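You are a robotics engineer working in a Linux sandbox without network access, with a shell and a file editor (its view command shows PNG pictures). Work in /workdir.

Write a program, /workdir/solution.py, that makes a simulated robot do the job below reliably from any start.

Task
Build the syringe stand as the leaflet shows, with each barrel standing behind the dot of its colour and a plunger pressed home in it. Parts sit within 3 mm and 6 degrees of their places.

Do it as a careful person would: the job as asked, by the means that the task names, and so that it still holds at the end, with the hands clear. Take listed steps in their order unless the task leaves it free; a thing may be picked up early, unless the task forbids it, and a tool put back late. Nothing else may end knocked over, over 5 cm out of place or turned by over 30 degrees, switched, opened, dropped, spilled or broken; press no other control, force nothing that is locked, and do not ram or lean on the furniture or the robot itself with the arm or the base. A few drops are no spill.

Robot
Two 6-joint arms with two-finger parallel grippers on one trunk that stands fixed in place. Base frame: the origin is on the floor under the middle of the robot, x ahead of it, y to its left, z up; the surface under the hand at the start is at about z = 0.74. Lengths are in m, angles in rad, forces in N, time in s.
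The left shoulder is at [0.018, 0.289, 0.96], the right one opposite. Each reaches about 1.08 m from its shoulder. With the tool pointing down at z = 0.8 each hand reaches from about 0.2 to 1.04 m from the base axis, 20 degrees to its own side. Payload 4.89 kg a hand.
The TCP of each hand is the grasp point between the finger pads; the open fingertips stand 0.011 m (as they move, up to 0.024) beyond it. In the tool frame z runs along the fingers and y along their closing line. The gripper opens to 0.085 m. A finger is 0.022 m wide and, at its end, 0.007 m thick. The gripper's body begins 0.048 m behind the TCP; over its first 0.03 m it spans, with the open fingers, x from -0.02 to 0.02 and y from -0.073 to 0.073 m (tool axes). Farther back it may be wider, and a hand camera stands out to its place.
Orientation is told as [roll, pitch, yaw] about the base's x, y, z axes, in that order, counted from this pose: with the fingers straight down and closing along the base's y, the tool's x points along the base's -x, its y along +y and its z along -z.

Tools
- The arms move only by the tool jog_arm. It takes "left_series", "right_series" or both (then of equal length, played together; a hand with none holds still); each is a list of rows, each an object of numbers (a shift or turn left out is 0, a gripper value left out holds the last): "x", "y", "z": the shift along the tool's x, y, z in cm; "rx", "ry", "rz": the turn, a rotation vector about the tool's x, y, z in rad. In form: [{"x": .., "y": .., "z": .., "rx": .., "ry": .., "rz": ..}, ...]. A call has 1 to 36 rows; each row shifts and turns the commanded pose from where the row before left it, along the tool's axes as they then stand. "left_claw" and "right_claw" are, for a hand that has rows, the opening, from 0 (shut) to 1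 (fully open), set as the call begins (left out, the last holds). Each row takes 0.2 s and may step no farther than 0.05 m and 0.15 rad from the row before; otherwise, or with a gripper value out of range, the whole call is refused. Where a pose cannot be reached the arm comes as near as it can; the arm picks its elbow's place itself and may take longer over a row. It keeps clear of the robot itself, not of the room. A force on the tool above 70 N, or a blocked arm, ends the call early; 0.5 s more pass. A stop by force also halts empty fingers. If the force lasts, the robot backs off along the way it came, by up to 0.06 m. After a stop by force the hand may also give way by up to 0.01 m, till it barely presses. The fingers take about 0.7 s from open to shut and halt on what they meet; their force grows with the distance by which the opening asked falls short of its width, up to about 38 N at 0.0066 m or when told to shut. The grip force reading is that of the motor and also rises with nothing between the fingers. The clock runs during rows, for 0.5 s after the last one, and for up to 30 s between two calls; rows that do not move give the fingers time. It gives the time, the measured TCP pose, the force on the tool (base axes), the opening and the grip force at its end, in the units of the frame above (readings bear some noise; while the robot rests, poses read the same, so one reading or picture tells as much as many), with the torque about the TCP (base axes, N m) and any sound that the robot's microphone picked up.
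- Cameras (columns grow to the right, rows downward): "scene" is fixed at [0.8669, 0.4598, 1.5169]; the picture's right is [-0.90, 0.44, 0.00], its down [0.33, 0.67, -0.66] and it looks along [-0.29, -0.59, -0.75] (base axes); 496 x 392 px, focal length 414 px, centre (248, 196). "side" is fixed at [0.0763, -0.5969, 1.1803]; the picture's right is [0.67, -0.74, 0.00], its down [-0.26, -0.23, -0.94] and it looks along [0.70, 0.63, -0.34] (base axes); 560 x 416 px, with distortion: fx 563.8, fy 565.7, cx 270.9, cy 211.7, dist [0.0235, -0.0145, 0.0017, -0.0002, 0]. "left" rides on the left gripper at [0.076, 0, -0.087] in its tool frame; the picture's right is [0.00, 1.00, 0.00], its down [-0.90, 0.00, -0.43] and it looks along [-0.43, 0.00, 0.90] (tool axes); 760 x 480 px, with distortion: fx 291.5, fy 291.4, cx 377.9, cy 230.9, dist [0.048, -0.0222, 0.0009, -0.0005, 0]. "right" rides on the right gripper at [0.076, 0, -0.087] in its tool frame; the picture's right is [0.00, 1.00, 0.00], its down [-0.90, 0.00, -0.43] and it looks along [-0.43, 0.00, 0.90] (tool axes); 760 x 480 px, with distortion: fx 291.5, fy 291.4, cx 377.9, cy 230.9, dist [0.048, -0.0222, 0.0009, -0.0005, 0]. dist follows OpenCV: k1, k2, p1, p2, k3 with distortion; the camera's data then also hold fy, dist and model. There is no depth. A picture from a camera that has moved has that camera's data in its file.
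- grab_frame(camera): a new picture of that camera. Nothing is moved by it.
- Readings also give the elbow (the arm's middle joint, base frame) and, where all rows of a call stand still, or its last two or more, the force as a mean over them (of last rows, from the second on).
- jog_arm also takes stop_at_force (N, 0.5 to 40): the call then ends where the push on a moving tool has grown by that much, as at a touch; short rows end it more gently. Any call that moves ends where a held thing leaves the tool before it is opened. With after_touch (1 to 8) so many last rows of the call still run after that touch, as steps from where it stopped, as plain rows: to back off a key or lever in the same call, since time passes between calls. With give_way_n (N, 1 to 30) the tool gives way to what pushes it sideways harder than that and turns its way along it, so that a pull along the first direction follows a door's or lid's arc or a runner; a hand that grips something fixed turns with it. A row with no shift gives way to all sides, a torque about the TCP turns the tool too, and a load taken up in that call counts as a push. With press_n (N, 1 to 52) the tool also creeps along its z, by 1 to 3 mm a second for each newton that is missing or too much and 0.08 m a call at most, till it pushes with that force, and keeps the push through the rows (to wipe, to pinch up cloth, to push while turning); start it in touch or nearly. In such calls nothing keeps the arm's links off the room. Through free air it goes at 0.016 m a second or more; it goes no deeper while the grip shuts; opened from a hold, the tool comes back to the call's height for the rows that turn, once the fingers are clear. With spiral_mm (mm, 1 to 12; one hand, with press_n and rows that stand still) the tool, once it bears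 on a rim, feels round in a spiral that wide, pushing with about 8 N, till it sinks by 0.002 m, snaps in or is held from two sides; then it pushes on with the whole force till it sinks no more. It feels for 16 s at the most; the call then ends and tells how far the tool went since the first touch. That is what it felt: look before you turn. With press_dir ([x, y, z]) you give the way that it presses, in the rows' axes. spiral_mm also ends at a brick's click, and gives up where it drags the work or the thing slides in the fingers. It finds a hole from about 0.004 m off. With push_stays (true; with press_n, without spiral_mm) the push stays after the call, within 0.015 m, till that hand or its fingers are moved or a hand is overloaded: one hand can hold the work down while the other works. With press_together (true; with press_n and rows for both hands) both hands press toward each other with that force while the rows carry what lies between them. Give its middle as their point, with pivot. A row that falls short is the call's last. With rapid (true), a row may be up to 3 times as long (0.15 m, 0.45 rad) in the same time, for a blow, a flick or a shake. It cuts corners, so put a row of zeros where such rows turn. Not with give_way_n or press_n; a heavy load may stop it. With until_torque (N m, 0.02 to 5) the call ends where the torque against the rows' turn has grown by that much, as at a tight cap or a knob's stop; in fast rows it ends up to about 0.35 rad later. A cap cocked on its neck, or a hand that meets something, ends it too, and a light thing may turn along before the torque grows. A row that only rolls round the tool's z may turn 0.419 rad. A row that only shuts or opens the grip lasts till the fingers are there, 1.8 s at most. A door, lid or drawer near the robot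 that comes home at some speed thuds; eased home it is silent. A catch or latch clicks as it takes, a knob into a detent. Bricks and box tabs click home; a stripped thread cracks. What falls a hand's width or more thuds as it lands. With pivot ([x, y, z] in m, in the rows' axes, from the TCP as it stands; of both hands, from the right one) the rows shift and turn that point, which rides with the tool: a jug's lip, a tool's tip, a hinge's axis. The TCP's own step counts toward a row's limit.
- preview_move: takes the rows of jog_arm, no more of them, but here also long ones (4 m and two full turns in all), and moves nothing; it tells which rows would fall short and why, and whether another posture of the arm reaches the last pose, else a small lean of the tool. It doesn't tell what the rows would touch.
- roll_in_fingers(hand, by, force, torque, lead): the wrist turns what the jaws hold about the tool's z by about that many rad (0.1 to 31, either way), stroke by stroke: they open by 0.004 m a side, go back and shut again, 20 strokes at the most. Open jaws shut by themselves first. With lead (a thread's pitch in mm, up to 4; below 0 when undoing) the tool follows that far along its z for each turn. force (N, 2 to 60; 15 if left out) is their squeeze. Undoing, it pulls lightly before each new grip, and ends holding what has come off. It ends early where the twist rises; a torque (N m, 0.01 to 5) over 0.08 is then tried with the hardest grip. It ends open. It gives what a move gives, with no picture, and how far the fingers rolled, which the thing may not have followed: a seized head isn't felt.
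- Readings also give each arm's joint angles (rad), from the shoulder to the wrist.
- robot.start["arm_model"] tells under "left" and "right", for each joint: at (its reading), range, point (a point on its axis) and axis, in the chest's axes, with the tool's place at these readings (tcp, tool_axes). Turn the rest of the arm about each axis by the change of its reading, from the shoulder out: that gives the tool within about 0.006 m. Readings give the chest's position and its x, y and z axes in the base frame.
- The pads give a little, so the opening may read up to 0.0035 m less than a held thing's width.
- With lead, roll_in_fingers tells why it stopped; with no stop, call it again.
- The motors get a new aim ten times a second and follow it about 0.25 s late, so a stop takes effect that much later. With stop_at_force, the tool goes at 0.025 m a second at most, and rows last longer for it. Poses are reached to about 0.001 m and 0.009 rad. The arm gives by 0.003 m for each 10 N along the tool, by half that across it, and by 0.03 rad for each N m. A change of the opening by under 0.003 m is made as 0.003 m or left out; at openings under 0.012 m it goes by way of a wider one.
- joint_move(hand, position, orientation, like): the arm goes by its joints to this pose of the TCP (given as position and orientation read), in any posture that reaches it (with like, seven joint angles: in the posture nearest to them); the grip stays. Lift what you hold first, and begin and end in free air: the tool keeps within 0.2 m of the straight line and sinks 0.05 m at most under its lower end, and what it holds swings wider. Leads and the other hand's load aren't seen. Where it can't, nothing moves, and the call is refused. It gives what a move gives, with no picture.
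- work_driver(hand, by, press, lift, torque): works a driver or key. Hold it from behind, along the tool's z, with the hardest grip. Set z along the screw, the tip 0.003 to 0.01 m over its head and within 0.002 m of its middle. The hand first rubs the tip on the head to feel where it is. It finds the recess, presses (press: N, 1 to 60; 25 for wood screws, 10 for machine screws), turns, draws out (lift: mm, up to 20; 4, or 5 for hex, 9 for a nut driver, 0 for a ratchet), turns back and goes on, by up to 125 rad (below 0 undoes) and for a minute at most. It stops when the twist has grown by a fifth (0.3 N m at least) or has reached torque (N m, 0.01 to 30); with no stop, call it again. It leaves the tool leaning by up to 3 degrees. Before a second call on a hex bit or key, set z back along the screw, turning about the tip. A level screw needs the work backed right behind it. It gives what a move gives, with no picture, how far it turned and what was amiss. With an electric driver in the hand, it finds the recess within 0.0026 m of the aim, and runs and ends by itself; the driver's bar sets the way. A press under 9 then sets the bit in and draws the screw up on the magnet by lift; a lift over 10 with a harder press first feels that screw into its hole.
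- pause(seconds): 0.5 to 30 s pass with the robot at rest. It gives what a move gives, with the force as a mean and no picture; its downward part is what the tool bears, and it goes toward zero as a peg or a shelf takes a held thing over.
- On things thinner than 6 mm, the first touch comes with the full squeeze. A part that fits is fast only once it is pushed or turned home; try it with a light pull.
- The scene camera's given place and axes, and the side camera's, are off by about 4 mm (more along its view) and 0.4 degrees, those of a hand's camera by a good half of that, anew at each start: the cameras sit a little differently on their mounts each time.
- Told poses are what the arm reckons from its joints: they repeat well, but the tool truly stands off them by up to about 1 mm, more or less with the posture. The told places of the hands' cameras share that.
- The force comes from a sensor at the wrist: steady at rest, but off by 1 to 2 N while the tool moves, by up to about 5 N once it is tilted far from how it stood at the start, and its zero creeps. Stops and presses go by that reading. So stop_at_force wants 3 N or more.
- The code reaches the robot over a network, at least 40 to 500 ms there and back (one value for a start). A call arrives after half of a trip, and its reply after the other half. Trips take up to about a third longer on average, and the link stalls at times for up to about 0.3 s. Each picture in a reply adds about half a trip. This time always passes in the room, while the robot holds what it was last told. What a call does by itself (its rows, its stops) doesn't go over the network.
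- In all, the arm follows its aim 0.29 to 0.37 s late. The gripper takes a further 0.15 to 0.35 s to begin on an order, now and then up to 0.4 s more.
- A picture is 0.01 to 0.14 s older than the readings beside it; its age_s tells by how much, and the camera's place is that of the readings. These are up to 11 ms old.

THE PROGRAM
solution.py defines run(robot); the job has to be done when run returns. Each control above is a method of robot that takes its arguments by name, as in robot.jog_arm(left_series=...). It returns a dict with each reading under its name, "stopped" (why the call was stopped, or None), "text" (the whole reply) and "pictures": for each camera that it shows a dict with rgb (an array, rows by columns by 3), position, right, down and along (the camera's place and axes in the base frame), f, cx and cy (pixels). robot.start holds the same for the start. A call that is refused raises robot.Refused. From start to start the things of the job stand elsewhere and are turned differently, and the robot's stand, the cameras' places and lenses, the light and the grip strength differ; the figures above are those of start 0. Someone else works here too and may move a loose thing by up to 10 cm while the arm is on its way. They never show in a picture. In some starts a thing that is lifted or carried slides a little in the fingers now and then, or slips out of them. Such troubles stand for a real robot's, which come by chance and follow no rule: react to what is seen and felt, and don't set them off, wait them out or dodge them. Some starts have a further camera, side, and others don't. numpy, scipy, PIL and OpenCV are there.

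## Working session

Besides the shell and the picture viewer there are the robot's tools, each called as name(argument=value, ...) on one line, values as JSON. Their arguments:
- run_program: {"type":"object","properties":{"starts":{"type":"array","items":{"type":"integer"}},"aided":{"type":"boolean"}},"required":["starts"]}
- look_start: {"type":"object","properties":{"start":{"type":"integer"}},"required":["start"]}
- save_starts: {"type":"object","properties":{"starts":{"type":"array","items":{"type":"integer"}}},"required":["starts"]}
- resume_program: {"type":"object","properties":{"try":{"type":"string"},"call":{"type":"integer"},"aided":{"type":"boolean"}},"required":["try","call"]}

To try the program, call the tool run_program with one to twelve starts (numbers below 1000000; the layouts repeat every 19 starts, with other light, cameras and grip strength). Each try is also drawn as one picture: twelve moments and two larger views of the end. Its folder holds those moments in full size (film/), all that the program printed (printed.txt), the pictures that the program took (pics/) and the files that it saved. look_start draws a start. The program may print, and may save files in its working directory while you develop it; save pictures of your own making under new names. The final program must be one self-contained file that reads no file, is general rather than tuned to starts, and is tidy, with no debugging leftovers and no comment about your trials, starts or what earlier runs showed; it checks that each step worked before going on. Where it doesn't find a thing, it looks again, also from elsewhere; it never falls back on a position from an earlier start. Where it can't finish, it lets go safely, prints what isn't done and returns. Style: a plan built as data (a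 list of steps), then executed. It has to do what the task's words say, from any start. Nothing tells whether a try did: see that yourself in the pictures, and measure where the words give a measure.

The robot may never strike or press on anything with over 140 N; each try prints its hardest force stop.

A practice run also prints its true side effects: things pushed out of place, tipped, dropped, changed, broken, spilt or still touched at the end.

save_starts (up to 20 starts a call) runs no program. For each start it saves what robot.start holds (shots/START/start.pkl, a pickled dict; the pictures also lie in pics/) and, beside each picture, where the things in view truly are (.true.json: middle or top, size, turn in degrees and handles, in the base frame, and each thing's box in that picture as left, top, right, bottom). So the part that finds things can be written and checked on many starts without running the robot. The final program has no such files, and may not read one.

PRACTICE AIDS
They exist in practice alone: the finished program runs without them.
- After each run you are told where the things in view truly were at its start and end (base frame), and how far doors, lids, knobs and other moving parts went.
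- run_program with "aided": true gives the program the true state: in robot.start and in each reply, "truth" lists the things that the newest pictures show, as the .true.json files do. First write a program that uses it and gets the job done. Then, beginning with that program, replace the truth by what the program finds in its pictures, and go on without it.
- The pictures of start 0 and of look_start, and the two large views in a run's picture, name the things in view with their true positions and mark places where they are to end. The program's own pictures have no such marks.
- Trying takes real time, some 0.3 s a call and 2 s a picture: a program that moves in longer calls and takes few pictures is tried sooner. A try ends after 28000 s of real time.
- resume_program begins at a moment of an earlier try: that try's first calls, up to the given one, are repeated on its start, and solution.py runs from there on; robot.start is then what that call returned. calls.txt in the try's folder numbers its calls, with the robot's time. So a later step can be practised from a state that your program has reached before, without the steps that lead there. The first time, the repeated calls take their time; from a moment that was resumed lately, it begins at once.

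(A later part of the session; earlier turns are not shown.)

```bash
cd /workdir && cat dev/src/60_hand.py dev/src/30_planning.py
```

```text
# -------------------------------------------------------------------------------- moving a hand

MOST_ROWS = 36


class Setback(Exception):
    """Something did not go as planned; the work is taken up again from what is then seen."""


class Hand:
    """One arm with its gripper and camera. The rows of a call count from the commanded pose, so that is tracked."""

    def __init__(self, robot, side, readings):
        self.robot, self.side, self.readings = robot, side, readings
        self.sign = 1 if side == "left" else -1
        self.arm = Arm(robot.start["arm_model"][side], np.array(robot.start["chest position"]))
        self.arm_error, self.mount_error = np.zeros(3), np.eye(4)
        self.pose = self.aim = self.told_pose()
        self.mount = inverse(self.pose) @ camera_pose(robot.start["pictures"][side])
        self.middle = 0.0           # where the fingers meet along the tool's y, as the camera sees it
        self.other = self.load = self.table_tone = None
        self.sounds, self.slipped = [], False

    def told_pose(self):
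        position, angles = self.readings[self.side + "_position"], self.readings[self.side + "_orientation"]
        return tool_pose(self.arm_error + position, angles)

    def correct(self, by):
        """Counts all poses of this arm as shifted from now on."""
        self.arm_error, self.pose, self.aim = self.arm_error + by, shifted(self.pose, by), shifted(self.aim, by)

    @property
    def opening(self):
        return self.readings[self.side + "_opening"]

    @property
    def holds_load(self):
        return self.opening > 0.65 * GRIP_WIDTH[self.load.kind] and not self.slipped

    @property
    def load_solids(self):
        return placed_solids(self.load.kind, self.load.place) if self.load else []

    def rods(self, pose):
        """The whole arm at this tool pose as (start, end, radius), for the other hand to keep away from."""
        return self.arm.posture(pose)[1] + [(pose[:3, 3], backed(pose, self.arm.tool)[:3, 3], 0.07)]

    def solids(self, pose):
        """What the other hand's camera may see of this arm."""
        neck = [(backed(pose, 0.095)[:3, 3], backed(pose, self.arm.tool + 0.05)[:3, 3], 0.045),
                (*carry(pose, [(0.03, 0, -0.115), (0.1, 0, -0.095)]), 0.02)]
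        return gripper_solids(pose, self.opening) + [rod_solid(*rod) for rod in neck + self.arm.posture(pose)[1]]

    def look(self):
        picture = self.robot.grab_frame(camera=self.side)["pictures"][self.side]
        self.pose = shifted(camera_pose(picture), self.arm_error) @ inverse(self.mount)
        view = View(picture, self, gripper_solids(self.pose, self.opening) + self.other.solids(self.other.pose))
        if self.table_tone is None:
            self.table_tone = table_tone(view)
        return view

    def follow(self, poses, opening=None, **options):
        """Plays one row for each pose; tells why the motion was stopped, if it was."""
        if opening is not None:
            options[self.side + "_claw"] = float(np.clip(opening / FULL_OPENING, 0, 1))
        for done in range(0, len(poses), MOST_ROWS):
            way = [self.aim] + poses[done:done + MOST_ROWS]
            rows = [jog_row(inverse(a) @ b) for a, b in zip(way, way[1:])]
            try:
                reply = self.robot.jog_arm(**{self.side + "_series": rows}, **options)
            except self.robot.Refused as refusal:
                raise Setback(f"a move of the {self.side} hand was refused: {refusal}") from refusal
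            self.readings.update(reply)
            self.sounds.append(str(reply.get("heard")))
            self.pose, stopped = self.told_pose(), reply["stopped"] or ""
            if not stopped:
                self.aim = way[-1]
            else:
                self.aim = self.pose if "measured one" in stopped else nearest_on_way(way, self.pose)
            self.slipped = "left the tool" in stopped
            if self.load and not self.holds_load:
                raise Setback(f"the {self.load.name} has slipped out")
            if stopped:
                return stopped
        return None

    def move(self, *goals, last=-UP, step=0.04, **options):
        """Goes through free air. The arm lands most exactly after short rows, so the way ends in such along `last`."""
        for _ in range(2):
            way = [self.aim]
            for goal in (*goals[:-1], shifted(goals[-1], -0.006 * last)):
                way += between(way[-1], goal, step, 0.14) + [goal]
            stopped = self.follow(way[1:-1] + between(way[-1], goals[-1], 0.003, 0.14) + [goals[-1]], **options)
            distance, turn = apart(self.pose, self.aim), turn_between(self.pose, self.aim)
            self.aim, goals = frame(self.pose[:3, 3], (self.pose if turn > 0.012 else self.aim)[:3, :3]), goals[-1:]
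            if stopped or distance > 0.02:
                break
            if distance < 0.004 and turn < 0.03:
                return
        raise Setback(f"the {self.side} hand did not get where it should: {stopped or 'it fell short'}")

    def feel(self, *goals, force, step=0.004):
        """Goes on until the push has grown by the force; tells whether it has."""
        return bool(self.follow(along([self.aim, *goals], step, 0.05), stop_at_force=force))

    def feel_round(self, force):
        """Presses what it holds downward and circles until it sinks into its hole."""
        self.follow([self.aim] * 3, press_n=force, spiral_mm=2, press_dir=[float(k) for k in -self.aim[2, :3]])
        self.aim = self.pose

    def jaws(self, opening):
        """Sets the opening and waits until the fingers are at rest."""
        self.follow([self.aim] * 4, opening)
        for _ in range(3):
            if abs(self.opening - opening) < 0.003 or self.readings[self.side + "_gripper_force"] > 12:
                break
            self.follow([self.aim] * 2, opening)


def jog_row(step):
    numbers = np.r_[step[:3, 3] * 100, Rotation.from_matrix(step[:3, :3]).as_rotvec()]
    return dict(zip(("x", "y", "z", "rx", "ry", "rz"), map(float, numbers)))


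def nearest_on_way(way, pose):
    """After a stop the commanded pose lies on the way, as far along as the tool got."""
    nearest = min([way[0]] + along(way, 0.0005, 0.01), key=lambda p: apart(p, pose) + 0.05 * turn_between(p, pose))
    return nearest if apart(nearest, pose) < 0.003 and turn_between(nearest, pose) < 0.03 else pose


# -------------------------------------------------------------------------------- room and reach

MIN_REACH, MIN_GAP = 0.012, 0.002
APPROACH = 0.045                    # the last stretch to a part, along the fingers
HOVER = 0.008                       # of a part's foot over the hole that it goes into
# How far a part is lifted to be free of a block; how high over its seat its foot meets the first hole.
DRAW_OUT = {"post": 0.018, "rail": 0.02, "barrel": 0.037, "plunger": 0.04}
ENTRY = {"post": 0.010, "rail": 0.0095, "barrel": 0.081, "plunger": 0.082}
JAW_PLAY = {"post": 0.014, "rail": 0.016, "barrel": 0.011, "plunger": 0.013}
TIP_GRIPS = ((2.0, 65, 0.0205), (2.1, 60, 0.0215), (2.2, 70, 0.020), (2.4, 55, 0.0225))     # cost, tilt, point ahead
PUSH_LEANS = ((0, 0), (0, 20), (0, -20), (0, 35), (0, -35), (20, 0), (-20, 0), (30, 0), (-30, 0))     # roll, tilt


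class Room:
    """Tells how much room a hand has among some things, between two side bounds and beside the other arm's rods.
    The slack is added to all margins."""

    def __init__(self, things, sides, rods, slack):
        self.points = np.vstack([carry(t.pose, skin(t.kind)) for t in things] + [np.zeros((0, 3))])
        self.solids, self.sides, self.rods, self.slack = solids_of(things), sides, rods, slack

    def gap(self, pose, opening, load=()):
        local = (self.points - pose[:3, 3]) @ pose[:3, :3]
        near = local[(np.abs(local) < (0.17, 0.12, 0.3)).all(axis=1) & (local[:, 2] < 0.17)]
        gap = box_gap(near, load) if load else np.inf
        near = near[(near[:, 2] < 0.06) & (near[:, 0] < 0.13)]
        near[:, 1] = np.abs(near[:, 1])
        return min(gap, box_gap(near, hand_solids(round(opening, 3))), hand_low(pose, opening, load) - TABLE + 0.002)

    def arm_gap(self, pose, links):
        """The room of wrist and forearm, less the margin that they need beyond the hand's."""
        gap = min(min(z - TABLE, y - self.sides[0], self.sides[1] - y) - radius
                  for *ends, radius in links for _, y, z in ends)
        for start, end, radius in links if len(self.points) else ():
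            gap = min(gap, rod_gap(self.points, start, end) - radius)
        gripper = (pose[:3, 3], links[0][0], 0.07)
        own = [(np.linspace(start, end, 8), radius) for start, end, radius in links + [gripper]]
        for (points, thickness), (start, end, radius) in itertools.product(own, self.rods):
            gap = min(gap, rod_gap(points, start, end) - radius - thickness)
        return gap - 0.012

    def margins(self, arm, stations, load=()):
        """The least room and the least reach to spare over stations (pose, opening)."""
        postures = [arm.posture(pose) for pose, _ in stations]
        reach = min(spare for spare, _ in postures)
        if reach < 0:
            return -1.0, reach
        gap = np.inf
        for pose, opening in stations:
            gap = min(gap, self.gap(pose, opening, load)) if gap > -MIN_GAP else gap
        for (pose, _), (_, links) in zip(stations, postures):
            gap = min(gap, self.arm_gap(pose, links)) if gap > -MIN_GAP else gap
        return gap + self.slack, reach + self.slack

    def slide_out(self, part):
        """The shortest level shift after which a part can be lifted without catching on anything."""
        points, best = carry(part.pose, skin(part.kind)) + 0.002 * UP, (-np.inf, 0 * UP)
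        least = min(box_gap(points, self.solids), 0.003) - 0.0015
        for distance, heading in itertools.product((0, 0.008, 0.02, 0.04, 0.07, 0.11), range(0, 360, 20)):
            shift, cost = distance * level(0, 0, 0, heading * DEG)[:3, 0], 0.02 * distance
            if part.holder or best[0] >= 0.005 - cost:
                break
            if all(box_gap(points + share * shift, self.solids) > least for share in np.linspace(0, 1, 8)):
                gap = min(box_gap(points + shift + height * UP, self.solids) for height in spaced(0.012, 0.12, 0.008))
                best = max(best, (min(gap, 0.005) - cost, shift), key=rank)
        return best[1]


def risk(gap, reach):
    if gap < MIN_GAP or reach < MIN_REACH:
        return np.inf
    return 3 * np.exp(-(gap - MIN_GAP) / 0.0025) + 2 * np.exp(-(reach - MIN_REACH) / 0.015)


# -------------------------------------------------------------------------------- grips

@lru_cache(None)
def plain_grips(kind):
    """Grips as (cost, tool pose in the part's frame at heading zero), cheapest first. Barrels and plungers are taken by
    their shafts, with the hand leaning so that the fingers pass under the flange or thumb disc. The dear grips, with
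    the very fingertips, are for parts that lie flat."""
    if kind == "rail":
        grips = [(cost + abs(tilt) / 40 + abs(x) / 0.06,
                  aimed((x, 0, 0.005), tilt * DEG, 0, ahead + slope * abs(tilt)))
                 for cost, ahead, slope in ((0, 0.015, 0.00007), (2, 0.020, 0.00018))
                 for tilt in (0, -15, 15, -30, 30, -40) for x in (0, -0.023, 0.023, -0.046, 0.046)]
        return sorted(grips, key=rank)
    tilts, best, ahead = ((10, 20, 30, 40), 30, 0.010) if kind == "post" else ((35, 40, 45, 50, 55), 48, 0.012)
    options = sorted((abs(tilt - best) / 30, tilt, ahead) for tilt in tilts) + list(TIP_GRIPS)
    return [(cost, aimed((0, 0, grip_height(kind, tilt * DEG)), tilt * DEG, 0, ahead)) for cost, tilt, ahead in options]


@lru_cache(None)
def carrying_grips(kind):
    """Grips that serve only to move a lying part to where it is easier to take."""
    if kind == "rail":
        return plain_grips(kind)
    grips = []
    for tilt, share, ahead in itertools.product((90, 70, 110, 50, 130), (0.35, 0.5, 0.65, 0.8), (0.018, 0.021)):
        cost = abs(tilt - 90) / 30 + abs(share - 0.6) + 300 * (ahead - 0.018)
        tool = aimed((0, 0, share * LENGTH[kind]), tilt * DEG, 0, ahead + 0.0001 * abs(tilt - 90))
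        grips += [(cost, tool @ level(0, 0, 0, flip)) for flip in (0, np.pi)]
    return sorted(grips, key=rank)


def turning_grips():
    """Grips as (cost, tool pose, width) on a barrel in the stand: from above across its flange, else on its shaft."""
    return ([(abs(tilt) / 40, aimed((0, 0, LENGTH["barrel"] - 0.001), tilt * DEG, turn, 0.012), FLANGE_WIDTH)
             for tilt in range(-45, 46, 15) for turn in (0, np.pi)]
            + [(cost, level(0, 0, 0, turn * DEG) @ grip, GRIP_WIDTH["barrel"])
               for cost, grip in plain_grips("barrel")[-len(TIP_GRIPS):] for turn in range(0, 360, 15)])


def grip_height(kind, tilt):
    if kind == "post":
        return 0.035
    overhang = {"barrel": 0.0123, "plunger": 0.0101}[kind]
    return LENGTH[kind] - 0.0025 - (0.011 / np.cos(tilt) + overhang) / np.tan(tilt)


def release_height(kind, grip):
    """How far over its seat a part is let go, so that the fingers stay off the rail or the flange below."""
    floor = {"barrel": ENTRY["barrel"], "plunger": ENTRY["plunger"]}.get(kind)
    if floor is None:
        return 0.0
    return max(0.0, floor + 0.004 - lowest(grip, hand_solids(round(GRIP_WIDTH[kind], 3))[:1]))


def pick_stations(kind, tool, slide):
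    wide, shut = GRIP_WIDTH[kind] + JAW_PLAY[kind], GRIP_WIDTH[kind]
    return ([(backed(tool, APPROACH * k / 4), wide) for k in range(5)] + [(raised(backed(tool, APPROACH), 0.025), wide)]
            + [(pose, shut) for pose in between(tool, shifted(tool, slide), 0.015, 1)]
            + [(shifted(tool, slide + height * UP), shut) for height in (0.015, 0.03, 0.06)])


def way_out(kind, tool):
    """How the opened hand leaves a part. From a barrel it goes level, so that the flange rides down the fingers."""
    if kind != "barrel":
        return [backed(tool, APPROACH)]
    back = -tool[:3, 2] * (1, 1, 0)
    clear = shifted(tool, 0.028 * back / np.linalg.norm(back))
    return [clear, backed(clear, 0.025)]


def place_stations(kind, seat, grip):
    wide, shut = GRIP_WIDTH[kind] + JAW_PLAY[kind] * 0.7, GRIP_WIDTH[kind]
    tool = raised(seat @ grip, release_height(kind, grip))
    return ([(tool, wide), (tool, shut), (raised(tool, 0.015), shut)]
            + [(pose, wide) for pose in along([tool] + way_out(kind, tool), 0.015, 0.1)]
            + [(raised(seat @ grip, ENTRY[kind] + HOVER + 0.012), shut)])


def seat_turns(kind):
    """The turns about its axis at which a part sits as the leaflet shows."""
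    return (0.0, np.pi) if kind in ("rail", "barrel") else np.arange(0, 360, 15) * DEG


def placing_risk(arm, room, kind, seat, grip):
    """The best (cost, turn of the seat) for building in a part that is held so."""
    best = (np.inf, 0.0)
    options = [(heading_cost(arm, seat @ level(0, 0, 0, turn) @ grip, kind), turn) for turn in seat_turns(kind)]
    for cost, turn in sorted(options):
        if cost < best[0]:
            stations = place_stations(kind, seat @ level(0, 0, 0, turn), grip)
            best = min(best, (cost + risk(*room.margins(arm, stations)), turn))
    return best


def heading_cost(arm, tool, kind):
    """Against a twisted wrist, and against one that crosses to the other arm's side."""
    out = tool[:3, 3] - arm.shoulder
    twist = abs(wrap(tool_angles(tool)[2] - np.arctan2(out[1], out[0]) / 2))
    crossing = max(0, -np.sign(arm.shoulder[1]) * backed(tool, arm.tool)[1, 3] - 0.03)
    weight, limit = (0.3, 150 * DEG) if kind == "rail" else (0.8, 95 * DEG)
    return weight * twist ** 2 + 60 * crossing ** 2 + 4 * (twist > limit)


def choose_grip(hands, room, part, seat, whim=lambda: 0):
    """The best hand and grip for taking the part and, if a seat is given, for building it in there."""
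    kind, slide, best = part.kind, room.slide_out(part), (np.inf, None, None)
    pose = raised(part.pose, max(0, TABLE - lowest(part.pose, SOLIDS[kind])))
    turns = (0.0, np.pi) if kind == "rail" else np.arange(0, 360, 15 if kind != "barrel" else 7.5) * DEG
    if kind != "rail" and lean_of(pose) > 45 * DEG:
        turns = np.arctan2(-pose[2, 1], -pose[2, 0]) + np.array([0, -10, 10, -20, 20, -32, 32]) * DEG
    for (cost, plain), hand in itertools.product(carrying_grips(kind) if seat is None else plain_grips(kind), hands):
        placing = 0 if seat is None else None
        cost += 2 * abs(pose[1, 3] - hand.arm.shoulder[1]) * (kind != "rail")
        for turn in turns:
            grip = level(0, 0, 0, turn) @ plain
            total = cost + heading_cost(hand.arm, pose @ grip, kind) + whim()
            if total < best[0]:
                total += risk(*room.margins(hand.arm, pick_stations(kind, pose @ grip, slide)))
            if total < best[0]:
                if placing is None or seat is not None and kind in ("rail", "barrel"):
                    placing = placing_risk(hand.arm, room, kind, seat, grip)[0]
                if total + placing < best[0]:
                    best = (total + placing, hand, grip)
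    return best[1:]


def ways_to_room(hands, room, part):
    """The few level shifts that give a lying part most room, each with a cost. Sideways it may roll, so those shifts
    are kept short."""
    steps, radius, height = SPINES[part.kind]
    axis, middle = part.pose[:3, 0 if part.kind == "rail" else 2], carry(part.pose, height * UP)
    heading, spine = np.arctan2(axis[1], axis[0]), middle + np.outer(steps, axis)

    def freedom(way):
        gaps = np.linalg.norm(spine[:, None, :2] + way[:2] - room.points[:, :2], axis=2).min(axis=1, initial=0.05)
        far = min(np.linalg.norm((middle + way - hand.arm.shoulder)[:2]) for hand in hands)
        return gaps.mean() - 0.1 * abs(far - 0.65), gaps.min()

    least = min(freedom(0 * UP)[1], radius + 0.003) - 0.002
    ways = [level(0, 0, 0, heading + turn * DEG)[:3, 0] * distance for turn in range(0, 360, 15)
            for distance in ((0.02, 0.05, 0.09) if abs(np.sin(turn * DEG)) < 0.3 else (0.015,))]
    ways = [way for way in ways if min(freedom(way * share)[1] for share in (0.3, 0.6, 1)) > least]
    return sorted(((-100 * freedom(way)[0], way) for way in ways), key=rank)[:10]


def choose_push(hands, room, part, whim):
    """The best hand, tool pose and stroke for pushing a lying part toward more room with the shut fingertips."""
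    own, options = Room([part], room.sides, (), 0), []
    for (cost, way), aside in itertools.product(ways_to_room(hands, room, part), (0, -0.007, 0.007, -0.04, 0.04)):
        path = line_frame(part.middle * (1, 1, 0), way / np.linalg.norm(way)) @ frame((0, aside, 0))
        ahead, beside, _ = carry(inverse(path), own.points).T
        if not (np.abs(beside) < 0.005).any():
            continue
        tip, stroke = carry(path, (ahead[np.abs(beside) < 0.016].min() - 0.017, 0, 0)), way + 0.008 * path[:3, 0]
        for hand, (roll, tilt), turn in itertools.product(hands, PUSH_LEANS, range(0, 360, 30)):
            tool = backed(tool_pose(tip, (roll * DEG, -tilt * DEG, yaw_of(path) + turn * DEG)), FINGERTIP)
            price = cost + 30 * abs(aside) + np.hypot(roll, tilt) / 30 + 0.3 * (turn % 90 > 0)
            price += heading_cost(hand.arm, tool, "rail")
            options.append((price + whim(), hand, raised(tool, TABLE + 0.0025 - hand_low(tool, 0.0)), stroke))
    best = (np.inf, None, None, None)
    for cost, hand, tool, stroke in sorted(options, key=rank):
        if cost < best[0] and room.gap(tool, 0.0) > 0 and own.gap(tool, 0.0) > MIN_GAP:
            stations = [(shifted(tool, stroke * k / 4 + lift * UP), 0.0) for lift in (0, 0.03) for k in range(5)]
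            best = min(best, (cost + risk(*room.margins(hand.arm, stations)), hand, tool, stroke), key=rank)
    return best[1:]
```

```bash
cd /workdir && cat runs/049_start3132/printed.txt | cut -c1-220; echo ------; grep -n -i "setback\|force\|DROP" runs/049_start3132/log.txt | cut -c1-220 | head -60
```

```text
Setback while trying to build in the red barrel: the red barrel has slipped out.
Setback while trying to build in the blue barrel: the blue barrel has slipped out.
Setback while trying to build in the green barrel: the right hand did not get where it should: stopped in row 12 (right hand): the force on the tool changed by as much as was asked; the commanded pose now lies on the row
Setback while trying to build in the green barrel: the right hand did not get where it should: stopped in row 12 (right hand): the force on the tool changed by as much as was asked; the commanded pose now lies on the row
Setback while trying to build in the green barrel: the right hand did not get where it should: stopped in row 12 (right hand): the force on the tool changed by as much as was asked; the commanded pose now lies on the row
Setback while trying to build in the green barrel: the right hand did not get where it should: stopped in row 12 (right hand): the force on the tool changed by as much as was asked; the commanded pose now lies on the row
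Setback while trying to build in the green barrel: the right hand did not get where it should: stopped in row 12 (right hand): the force on the tool changed by as much as was asked; the commanded pose now lies on the row
Setback while trying to build in the green barrel: the right hand did not get where it should: stopped in row 12 (right hand): the force on the tool changed by as much as was asked; the commanded pose now lies on the row
Setback while trying to build in the green barrel: the right hand did not get where it should: stopped in row 13 (right hand): the force on the tool changed by as much as was asked; the commanded pose now lies on the row
Setback while trying to build in the green barrel: the green barrel is not where it was.
all barrels in at 1280.4
CRASH build in the green barrel RuntimeError('enough')
VERDICT False po1.9 po0.6 ra0.9 ba1.0/3 ba1.2/-3 ba0.7/-3 ba1.2/-11 pl0.9 pl1.1 pl45.4 pl1.1
------
78: 322.3 121   DROP red barrel [ 0.627 -0.312  0.852]
117: 458.3 175   DROP blue barrel [0.695 0.154 0.851]
165: 647.5 242 !!!! travel the right hand did not get where it should: stopped in row 12 (right hand): the force on the tool changed by as much as was asked; the commanded pose now lies on the row's line, as far along as
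176: 683.8 258 !!!! travel the right hand did not get where it should: stopped in row 12 (right hand): the force on the tool changed by as much as was asked; the commanded pose now lies on the row's line, as far along as
206: 781.8 298 !!!! travel the right hand did not get where it should: stopped in row 12 (right hand): the force on the tool changed by as much as was asked; the commanded pose now lies on the row's line, as far along as
217: 818.1 314 !!!! travel the right hand did not get where it should: stopped in row 12 (right hand): the force on the tool changed by as much as was asked; the commanded pose now lies on the row's line, as far along as
228: 856.4 330 !!!! travel the right hand did not get where it should: stopped in row 12 (right hand): the force on the tool changed by as much as was asked; the commanded pose now lies on the row's line, as far along as
239: 894.8 346 !!!! travel the right hand did not get where it should: stopped in row 12 (right hand): the force on the tool changed by as much as was asked; the commanded pose now lies on the row's line, as far along as
250: 932.3 362 !!!! travel the right hand did not get where it should: stopped in row 13 (right hand): the force on the tool changed by as much as was asked; the commanded pose now lies on the row's line, as far along as
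```

```bash
cd /workdir && sed -n 150,185p runs/049_start3132/log.txt | cut -c1-200; ls runs/049_start3132 runs/049_start3132/pics | head -40; cat dev/show.py
```

```text
 598.8 224     load 12 q [0.98 0.88 0.98 0.88 0.94 0.88 0.98 0.88] moved 1.2 0.9 err   0.4   0.9   0.3 rel  -0.8   0.5   0.8 dyaw -0.8 lean 0.3/0 op 0.0173 mid 0.0
 598.8 224   line_up
 606.5 228     track lr base q 0.89 c 0.75 err   1.2   0.6  -0.6 dyaw 0.3  
 606.5 228     load 12 q [0.8  0.92 0.8  0.92 0.8  0.92 0.8  0.92] moved 0.8 0.4 err   0.5   1.0  -0.6 rel  -0.7   0.4  -0.1 dyaw -1.2 lean 0.3/0 op 0.0173 mid -0.1
 615.7 229       * 35 (left hand): F  [-1.8, 0.4, -0.2] [0.6869, 0.0284, 0.8597]
 619.1 232     track lr base q 0.93 c 0.82 err   1.1   0.7  -0.0 dyaw 0.4  
 619.1 232     load 12 q [0.99 0.93 0.99 0.93 0.97 0.91 0.95 0.93] moved 0.7 0.2 err   1.2   0.2  -0.3 rel   0.1  -0.6  -0.2 dyaw -1.2 lean 0.2/0 op 0.0173 mid -0.2
 619.1 232   insert True 0.686 0.029 0.852 r-0 t69 h12 height 1.3
 619.1 232   let_go
 625.7 236     track lr base q 0.93 c 0.88 err   1.1   0.7  -0.1 dyaw 0.4  
 625.7 236     track lr blue barrel q 0.91 c 0.90 err   1.0   0.3  -0.4 rel  -0.1  -0.4  -0.3 dyaw 3.9 lean 0.1/0 skew -6.5 
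 625.7 236 == build in the green barrel 0.023
 625.7 236   fetch right 0.668 -0.269 0.837 r0 t40 h-8 ahead 12.0
 642.0 240     track r block q 0.87 c 0.92 err   0.4  -0.1   0.3 dyaw -0.0  
 647.5 242       * 12 (right hand): F  [-0.5, 0.3, 3.3] [0.6346, -0.2621, 0.8772]
 647.5 242 !!!! travel the right hand did not get where it should: stopped in row 12 (right hand): the force on the tool changed by as much as was asked; the commanded pose now lies on the row's line,
 647.5 242   recover
 654.5 245   take_stock
 668.0 253     track lrlr base q 0.86 c 0.94 err   1.2   0.5   0.1 dyaw 0.3  
 668.0 253     track lrlr block q 0.71 c 0.92 err   0.9  -0.2   0.3 dyaw -0.1  
 668.0 253     track lrlr block q 0.94 c 0.98 err   0.8   0.2  -0.0 dyaw 0.4  
 668.0 253     track lrlr leaflet q 0.73 c 0.97   
 668.0 253 == build in the green barrel 0.023
 668.0 253   fetch right 0.669 -0.269 0.833 r0 t35 h-8 ahead 12.0
 678.3 256     track r block q 0.79 c 0.92 err   0.3  -0.0   0.3 dyaw -0.0  
 683.8 258       * 12 (right hand): F  [-0.6, 0.8, 2.4] [0.6397, -0.263, 0.8808]
 683.8 258 !!!! travel the right hand did not get where it should: stopped in row 12 (right hand): the force on the tool changed by as much as was asked; the commanded pose now lies on the row's line,
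 683.8 258   recover
 692.8 261   take_stock
 706.3 269     track lrlr base q 0.86 c 0.94 err   1.0   0.5  -0.0 dyaw 0.3  
 706.3 269     track lrlr block q 0.72 c 0.92 err  -0.4  -0.1   0.2 dyaw -0.1  
 706.3 269     track lrlr block q 0.95 c 0.98 err   0.7   0.3  -0.3 dyaw 0.4  
 706.3 269     track lrlr leaflet q 0.73 c 0.97   
 706.3 269 == build in the yellow barrel -0.023
 706.3 269   fetch left 0.728 0.218 0.840 r0 t45 h-75 ahead 12.0
 717.1 272     track l block q 0.94 c 0.94 err   0.5   0.7  -0.1 dyaw 0.3  
runs/049_start3132:
calls.txt
film
film.png
log.txt
pics
printed.txt
shots.pkl
solution.py
trace.txt

runs/049_start3132/pics:
000_left.json
000_left.png
000_right.json
000_right.png
000_scene.json
000_scene.png
000_side.json
000_side.png
005_left.json
005_left.png
007_right.json
007_right.png
010_left.json
010_left.png
012_right.json
012_right.png
015_left.json
015_left.png
017_left.json
017_left.png
020_left.json
020_left.png
023_left.json
023_left.png
027_left.json
027_left.png
031_right.json
031_right.png
# show.py run:calls:kind[:z] ...   draws the model of the thing nearest the picture's middle (or all of that kind)
import sys; sys.path.insert(0,'/workdir/dev')
from data import *
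ims=[]
for a in sys.argv[1:]:
    run,calls,kind,*z=a.split(':'); V,th=at(run,[int(c) for c in calls.split(',')])
    if len(V)==2 and V[0].hand.side!=V[1].hand.side and 'first' not in V[1].shot['tag']: V[1].correction=V[1].shot['anchor']
    g=[t for t in th if kind in t.name]
    for v in V:
        im=draw(v,g,th,int(z[0]) if z else 1,bool(z))
        if not z and kind in('base','block'):
            for t in g:
                P=carry(t.pose,patches(t.kind)); P=P[v.sees(P,[s for o in th if o is not t for s in o.solids])]; px=v.project(P)
                for (x,y),l in zip(px,v.likeness(t.tone,px)): cv2.circle(im,(int(x),int(y)),2,(255,255,255) if l>.5 else (0,0,255),-1)
                if len(px): print(v.shot['call'],t.name,np.round(np.median(look_up(v.tones,px),axis=0)-v.hand.table_tone,2))
        ims.append(im)
sheet(ims,W=1520)
```

```bash
cd /workdir && ls runs/049_start3132/pics | grep png | awk -F_ '$1>230 && $1<275' ; sed -n 70,120p runs/049_start3132/log.txt | cut -c1-170
```

```text
239_left.png
242_left.png
244_left.png
246_left.png
249_left.png
253_left.png
260_left.png
261_right.png
264_left.png
265_right.png
269_left.png
270_right.png
273_left.png
274_right.png
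 292.7 110     track lr base q 0.92 c 0.92 err   0.6   0.3  -0.5 dyaw 0.3  
 292.7 110     track lr rail q 0.91 c 0.93 err   0.0  -0.4  -0.5 rel  -0.6  -0.7  -0.0 dyaw -0.4 lean 0.1/0  
 292.7 110 == build in the red barrel -0.069
 292.7 110   fetch right 0.614 -0.319 0.840 r0 t45 h52 ahead 12.0
 307.0 114     track r block q 0.88 c 0.89 err   0.7  -0.4   0.4 dyaw 0.1  
 313.0 117     track r block q 0.92 c 0.89 err   0.9  -0.3   0.4 dyaw 0.1  
 313.0 117     track rr red barrel q 0.98 c 0.89 err   0.4  -0.4   0.4 dyaw 0.7 lean 0.5/0  
 318.7 119   fetched op 0.0173
 322.3 121   DROP red barrel [ 0.627 -0.312  0.852]
 324.3 122       *  thud [-0.1, -1.1, 1.0] [0.6223, -0.3189, 0.8871]
 327.6 124 !!!! build_in the red barrel has slipped out fits [0.89 0.98 0.89]
 327.6 124   recover
 334.9 127   take_stock
 348.4 135     track lrlr base q 0.88 c 0.94 err   1.2   0.6  -0.3 dyaw 0.3  
 348.4 135     track lrlr block q 0.71 c 0.92 err   0.5  -0.2   0.4 dyaw -0.1  
 348.4 135     track lrlr block q 0.94 c 0.95 err   0.7   0.0  -0.2 dyaw 0.4  
 348.4 135     track lrlr leaflet q 0.53 c 0.77   MISSING
 348.4 135     lines 0.68 [ 0.545 -0.383  0.749] [-0.99 -0.12  0.  ] 0.49 [ 0.555 -0.373  0.755] [0.76 0.57 0.31]
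 366.5 140     lines 0.91 [ 0.548 -0.387  0.749] [0.97 0.23 0.  ] 0.52 [ 0.574 -0.374  0.761] [-0.86 -0.46 -0.22]
 366.5 140     loose 0.86
 366.5 140     loose 0.21
 366.5 140     lines 0.39 [ 0.512 -0.389  0.749] [-0.96 -0.26  0.  ] 0.46 [ 0.546 -0.33   0.784] [-0.77  0.51  0.39]
 366.5 140   sought red barrel err   0.2   0.1   1.0 dyaw 0.5 lean 89.2/89 [ 0.533 -0.387  0.75 ] [0.22 0.23 0.55 0.29 0.31 0.44]
 366.5 140 == build in the red barrel -0.069
 366.5 140   fetch right 0.578 -0.379 0.769 r0 t-19 h10 ahead 20.0
 376.9 143     track r red barrel q 0.95 c 0.72 err   0.6  -0.7   0.8 dyaw 0.0 lean 89.2/89  
 385.0 146     track r red barrel q 0.96 c 0.71 err   0.1  -0.3   0.3 dyaw 0.3 lean 89.2/89  
 390.4 148   fetched op 0.0173
 392.4 149   bring
 403.6 152     watch 0.694 0.080 1.083 r0 t40 h-75
 403.6 154     track l base q 0.96 c 0.96 err   1.7   0.8   0.2 dyaw 0.3  
 403.6 154     track r base q 0.85 c 0.00 err   1.7   0.8   0.2 dyaw 0.3  MISSING
 403.6 154     track rl rail q 0.93 c 0.97 err   1.1   0.2  -0.2 rel  -0.6  -0.6  -0.4 dyaw -0.4 lean 0.1/0  
 403.6 154     load 12 q [0.92 0.91 0.67 0.91 0.92 0.91 0.92 0.91] moved 2.8 2.5 err   0.6   0.9   0.5 rel  -1.1   0.1   0.3 dyaw -1.4 lean 2.6/2 op 0.0173 mid 1.2
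 403.6 154   line_up
 411.2 158     track rl base q 0.95 c 0.96 err   1.4   0.6  -0.1 dyaw 0.3  
 411.2 158     load 12 q [0.92 0.96 0.92 0.96 0.93 0.96 0.92 0.95] moved 0.3 0.2 err  -0.3   0.3  -0.2 rel  -1.7  -0.3  -0.1 dyaw -1.5 lean 0.1/0 op 0.0173 mid 1.1
 421.4 160   insert True 0.724 -0.104 0.852 r1 t67 h10 height 0.8
 421.4 160   let_go
 426.8 164     track rl base q 0.94 c 0.96 err   0.9   1.2   0.3 dyaw 0.4  
 426.8 164     track rl red barrel q 0.92 c 0.90 err   0.4   0.9   0.2 rel  -0.5  -0.2  -0.1 dyaw 0.9 lean 0.3/0 skew 2.5 
 426.8 164 == build in the blue barrel 0.069
 426.8 164   fetch left 0.679 0.149 0.842 r0 t50 h30 ahead 12.0
 443.0 168     track l block q 0.93 c 0.94 err   0.6   0.6  -0.6 dyaw 0.5  
 449.0 171     track l block q 0.92 c 0.94 err   0.9   0.9  -0.5 dyaw 0.4  
 449.0 171     track ll blue barrel q 0.96 c 0.91 err   1.1   0.3  -0.9 rel   0.2  -0.8  -1.2 dyaw 3.7 lean 0.1/0  
 454.8 173   fetched op 0.0173
 458.3 175   DROP blue barrel [0.695 0.154 0.851]
 463.8 178 !!!! build_in the blue barrel has slipped out fits [0.94 0.96 0.91]
 463.8 178   recover
 470.8 181   take_stock
```

```bash
cd /workdir && grep -n "" runs/049_start3132/calls.txt | sed -n 225,275p | cut -c1-150; sed -n 120,150p runs/049_start3132/log.txt | cut -c1-170
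```

```text
225:225 602.7 s jog_arm
226:226 606.5 s jog_arm
227:227 606.6 s grab_frame
228:228 606.8 s grab_frame
229:229 615.7 s jog_arm
230:230 619.1 s jog_arm
231:231 619.2 s grab_frame
232:232 619.4 s grab_frame
233:233 622.4 s jog_arm
234:234 625.7 s jog_arm
235:235 625.9 s grab_frame
236:236 626.1 s grab_frame
237:237 634.2 s jog_arm
238:238 639.7 s jog_arm
239:239 642.0 s jog_arm
240:240 642.2 s grab_frame
241:241 644.4 s jog_arm
242:242 647.5 s jog_arm
243:243 649.1 s jog_arm
244:244 650.7 s jog_arm
245:245 654.5 s jog_arm
246:246 657.7 s jog_arm
247:247 657.9 s grab_frame
248:248 661.2 s jog_arm
249:249 661.3 s grab_frame
250:250 664.6 s jog_arm
251:251 664.8 s grab_frame
252:252 668.0 s jog_arm
253:253 668.2 s grab_frame
254:254 676.7 s jog_arm
255:255 678.3 s jog_arm
256:256 678.5 s grab_frame
257:257 680.7 s jog_arm
258:258 683.8 s jog_arm
259:259 685.1 s jog_arm
260:260 689.0 s jog_arm
261:261 692.8 s jog_arm
262:262 696.0 s jog_arm
263:263 696.1 s grab_frame
264:264 699.4 s jog_arm
265:265 699.5 s grab_frame
266:266 702.8 s jog_arm
267:267 703.0 s grab_frame
268:268 706.3 s jog_arm
269:269 706.4 s grab_frame
270:270 715.6 s jog_arm
271:271 717.1 s jog_arm
272:272 717.3 s grab_frame
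273:273 719.7 s jog_arm
274:274 723.1 s jog_arm
275:275 723.2 s grab_frame
 470.8 181   take_stock
 484.1 189     track lrlr base q 0.85 c 0.95 err   1.0   0.6  -0.1 dyaw 0.3  
 484.1 189     track lrlr block q 0.71 c 0.92 err   0.6  -0.0   0.3 dyaw -0.1  
 484.1 189     track lrlr block q 0.94 c 0.97 err   0.7   0.2  -0.2 dyaw 0.4  
 484.1 189     track lrlr leaflet q 0.75 c 0.97   
 484.1 189     lines 0.56 [0.716 0.109 0.749] [0.95 0.32 0.  ] 0.59 [0.706 0.109 0.753] [0.89 0.39 0.25]
 499.4 194     lines 0.90 [0.715 0.112 0.749] [0.99 0.17 0.  ] 0.90 [0.704 0.109 0.757] [-0.97 -0.21 -0.15]
 499.4 194     loose 0.83
 499.4 194     loose 0.77
 499.4 194     lines 0.37 [0.672 0.099 0.749] [0.98 0.22 0.  ] 0.38 [0.673 0.116 0.783] [0.35 0.5  0.79]
 499.4 194   sought blue barrel err  -0.1   0.9   0.7 rel  -1.0   0.3   0.9 dyaw 0.1 lean 89.5/89 [0.701 0.108 0.75 ] [0.54 0.58 0.87 0.85 0.86 0.94]
 499.4 194 == build in the blue barrel 0.069
 499.4 194   push_free
 499.4 194     push [0.701 0.108 0.75 ] left 0.627 0.095 0.767 r0 t0 h-75 [0.095 0.026 0.   ]
 514.3 196     track l blue barrel q 0.88 c 0.89 err   0.0   1.1   0.8 rel  -0.9   0.5   0.9 dyaw -0.2 lean 89.5/89  
 547.9 206     lines 0.89 [0.799 0.131 0.749] [-0.95 -0.32  0.  ] 0.88 [0.791 0.132 0.765] [ 0.97  0.23 -0.08]
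 558.9 210     lines 0.89 [0.799 0.131 0.749] [-0.95 -0.32  0.  ] 0.88 [0.792 0.133 0.764] [ 0.97  0.23 -0.1 ]
 558.9 210     loose 0.76
 558.9 210     loose 0.68
 558.9 210     lines 0.63 [0.757 0.124 0.749] [0.93 0.36 0.  ] 0.63 [0.757 0.124 0.751] [-0.93 -0.34  0.16]
 558.9 210   sought blue barrel err  -0.2   1.2   0.7 rel  -1.1   0.6   0.9 dyaw -0.2 lean 89.3/89 [0.785 0.13  0.75 ] [0.6  0.75 0.94 0.48 0.49 0.81]
 558.9 210   fetch left 0.828 0.145 0.769 r-11 t-19 h11 ahead 20.0
 570.4 213     track l blue barrel q 0.83 c 0.94 err   0.6   1.1   0.4 rel  -0.3   0.5   0.6 dyaw -0.3 lean 89.3/89  
 578.7 216     track l blue barrel q 0.96 c 0.89 err   0.1   1.2  -0.2 rel  -0.9   0.6  -0.0 dyaw -0.1 lean 89.3/89  
 584.1 218   fetched op 0.0173
 586.1 219   bring
 598.8 222     watch 0.741 -0.094 1.117 r0 t28 h105
 598.8 224     track r base q 0.92 c 0.88 err   1.2   0.4  -0.5 dyaw 0.3  
 598.8 224     track l base q 0.75 c 0.00 err   1.2   0.4  -0.5 dyaw 0.3  MISSING
 598.8 224     track lr rail q 0.80 c 0.94 err   0.6  -0.3  -0.5 rel  -0.6  -0.8  -0.0 dyaw 0.5 lean 0.1/0  
 598.8 224     load 12 q [0.98 0.88 0.98 0.88 0.94 0.88 0.98 0.88] moved 1.2 0.9 err   0.4   0.9   0.3 rel  -0.8   0.5   0.8 dyaw -0.8 lean 0.3/0 op 0.0173 mid 0.0
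```

```bash
cd /workdir && python dev/show.py 049_start3132:240:block 049_start3132:256:block 2>&1 | tail
```

```text
240 block [-0.43 -0.03 -0.32]
256 block [-0.43 -0.03 -0.3 ]
```

View /workdir/view/a.png

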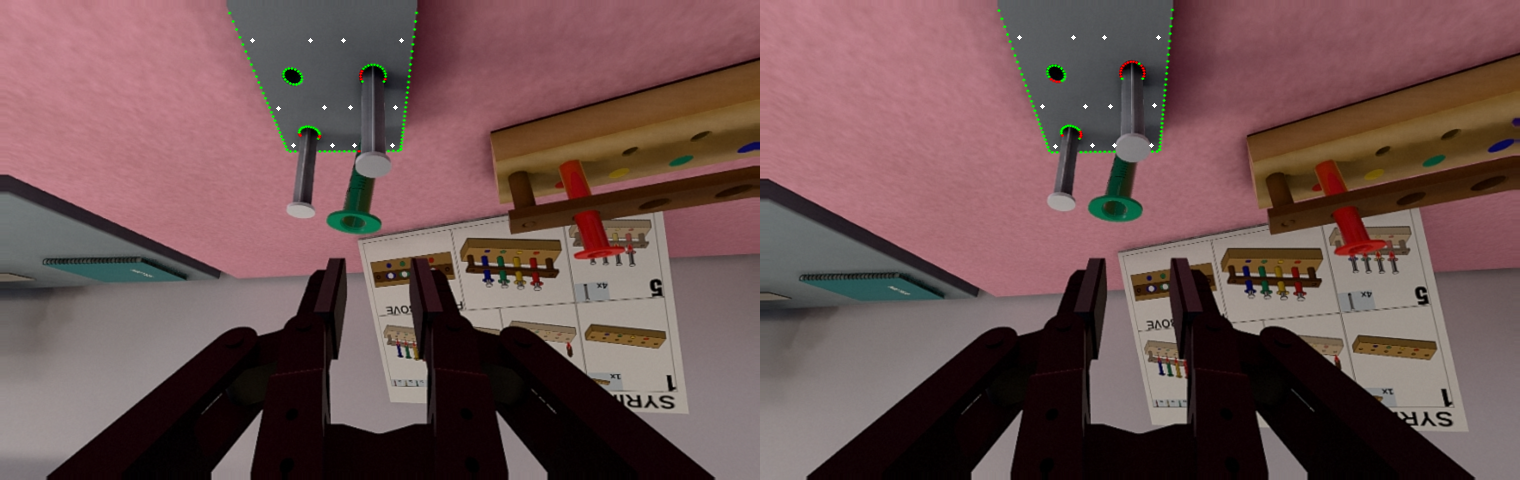

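```bash
cd /workdir && python dev/show.py 049_start3132:114:block 049_start3132:117:block 049_start3132:131:block 049_start3132:135:block 049_start3132:138:block 049_start3132:140:block 2>&1 | tail; sed -n 105,150p runs/049_start3132/calls.txt | tr '\n' ';'
```

```text
114 block [-0.43 -0.03 -0.25]
114 block [-0.39 -0.02 -0.22]
117 block [-0.43 -0.03 -0.22]
117 block [-0.39 -0.02 -0.12]
131 block [-0.43 -0.04 -0.08]
131 block [-0.42 -0.03 -0.18]
135 block [-0.43 -0.04 -0.14]
135 block [-0.42 -0.02 -0.18]
138 block [-0.43 -0.04 -0.22]
140 block [-0.43 -0.03 -0.25]
105 286.4 s grab_frame;106 286.6 s grab_frame;107 289.9 s jog_arm;108 292.7 s jog_arm;109 292.8 s grab_frame;110 293.0 s grab_frame;111 300.9 s jog_arm;112 304.7 s jog_arm;113 307.0 s jog_arm;114 307.2 s grab_frame;115 309.6 s jog_arm;116 313.0 s jog_arm;117 313.1 s grab_frame;118 316.6 s jog_arm;119 318.7 s jog_arm;120 320.7 s jog_arm;121 322.3 s jog_arm;122 324.3 s jog_arm;123 325.4 s jog_arm;124 327.6 s jog_arm;125 328.6 s jog_arm;126 330.1 s jog_arm;127 334.9 s jog_arm;128 338.1 s jog_arm;129 338.3 s grab_frame;130 341.6 s jog_arm;131 341.7 s grab_frame;132 345.0 s jog_arm;133 345.1 s grab_frame;134 348.4 s jog_arm;135 348.6 s grab_frame;136 359.1 s jog_arm;137 361.7 s jog_arm;138 361.8 s grab_frame;139 366.5 s jog_arm;140 366.7 s grab_frame;141 374.6 s jog_arm;142 376.9 s jog_arm;143 377.1 s grab_frame;144 379.2 s jog_arm;145 385.0 s jog_arm;146 385.1 s grab_frame;147 388.5 s jog_arm;148 390.4 s jog_arm;149 392.4 s jog_arm;150 397.5 s jog_arm;
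```

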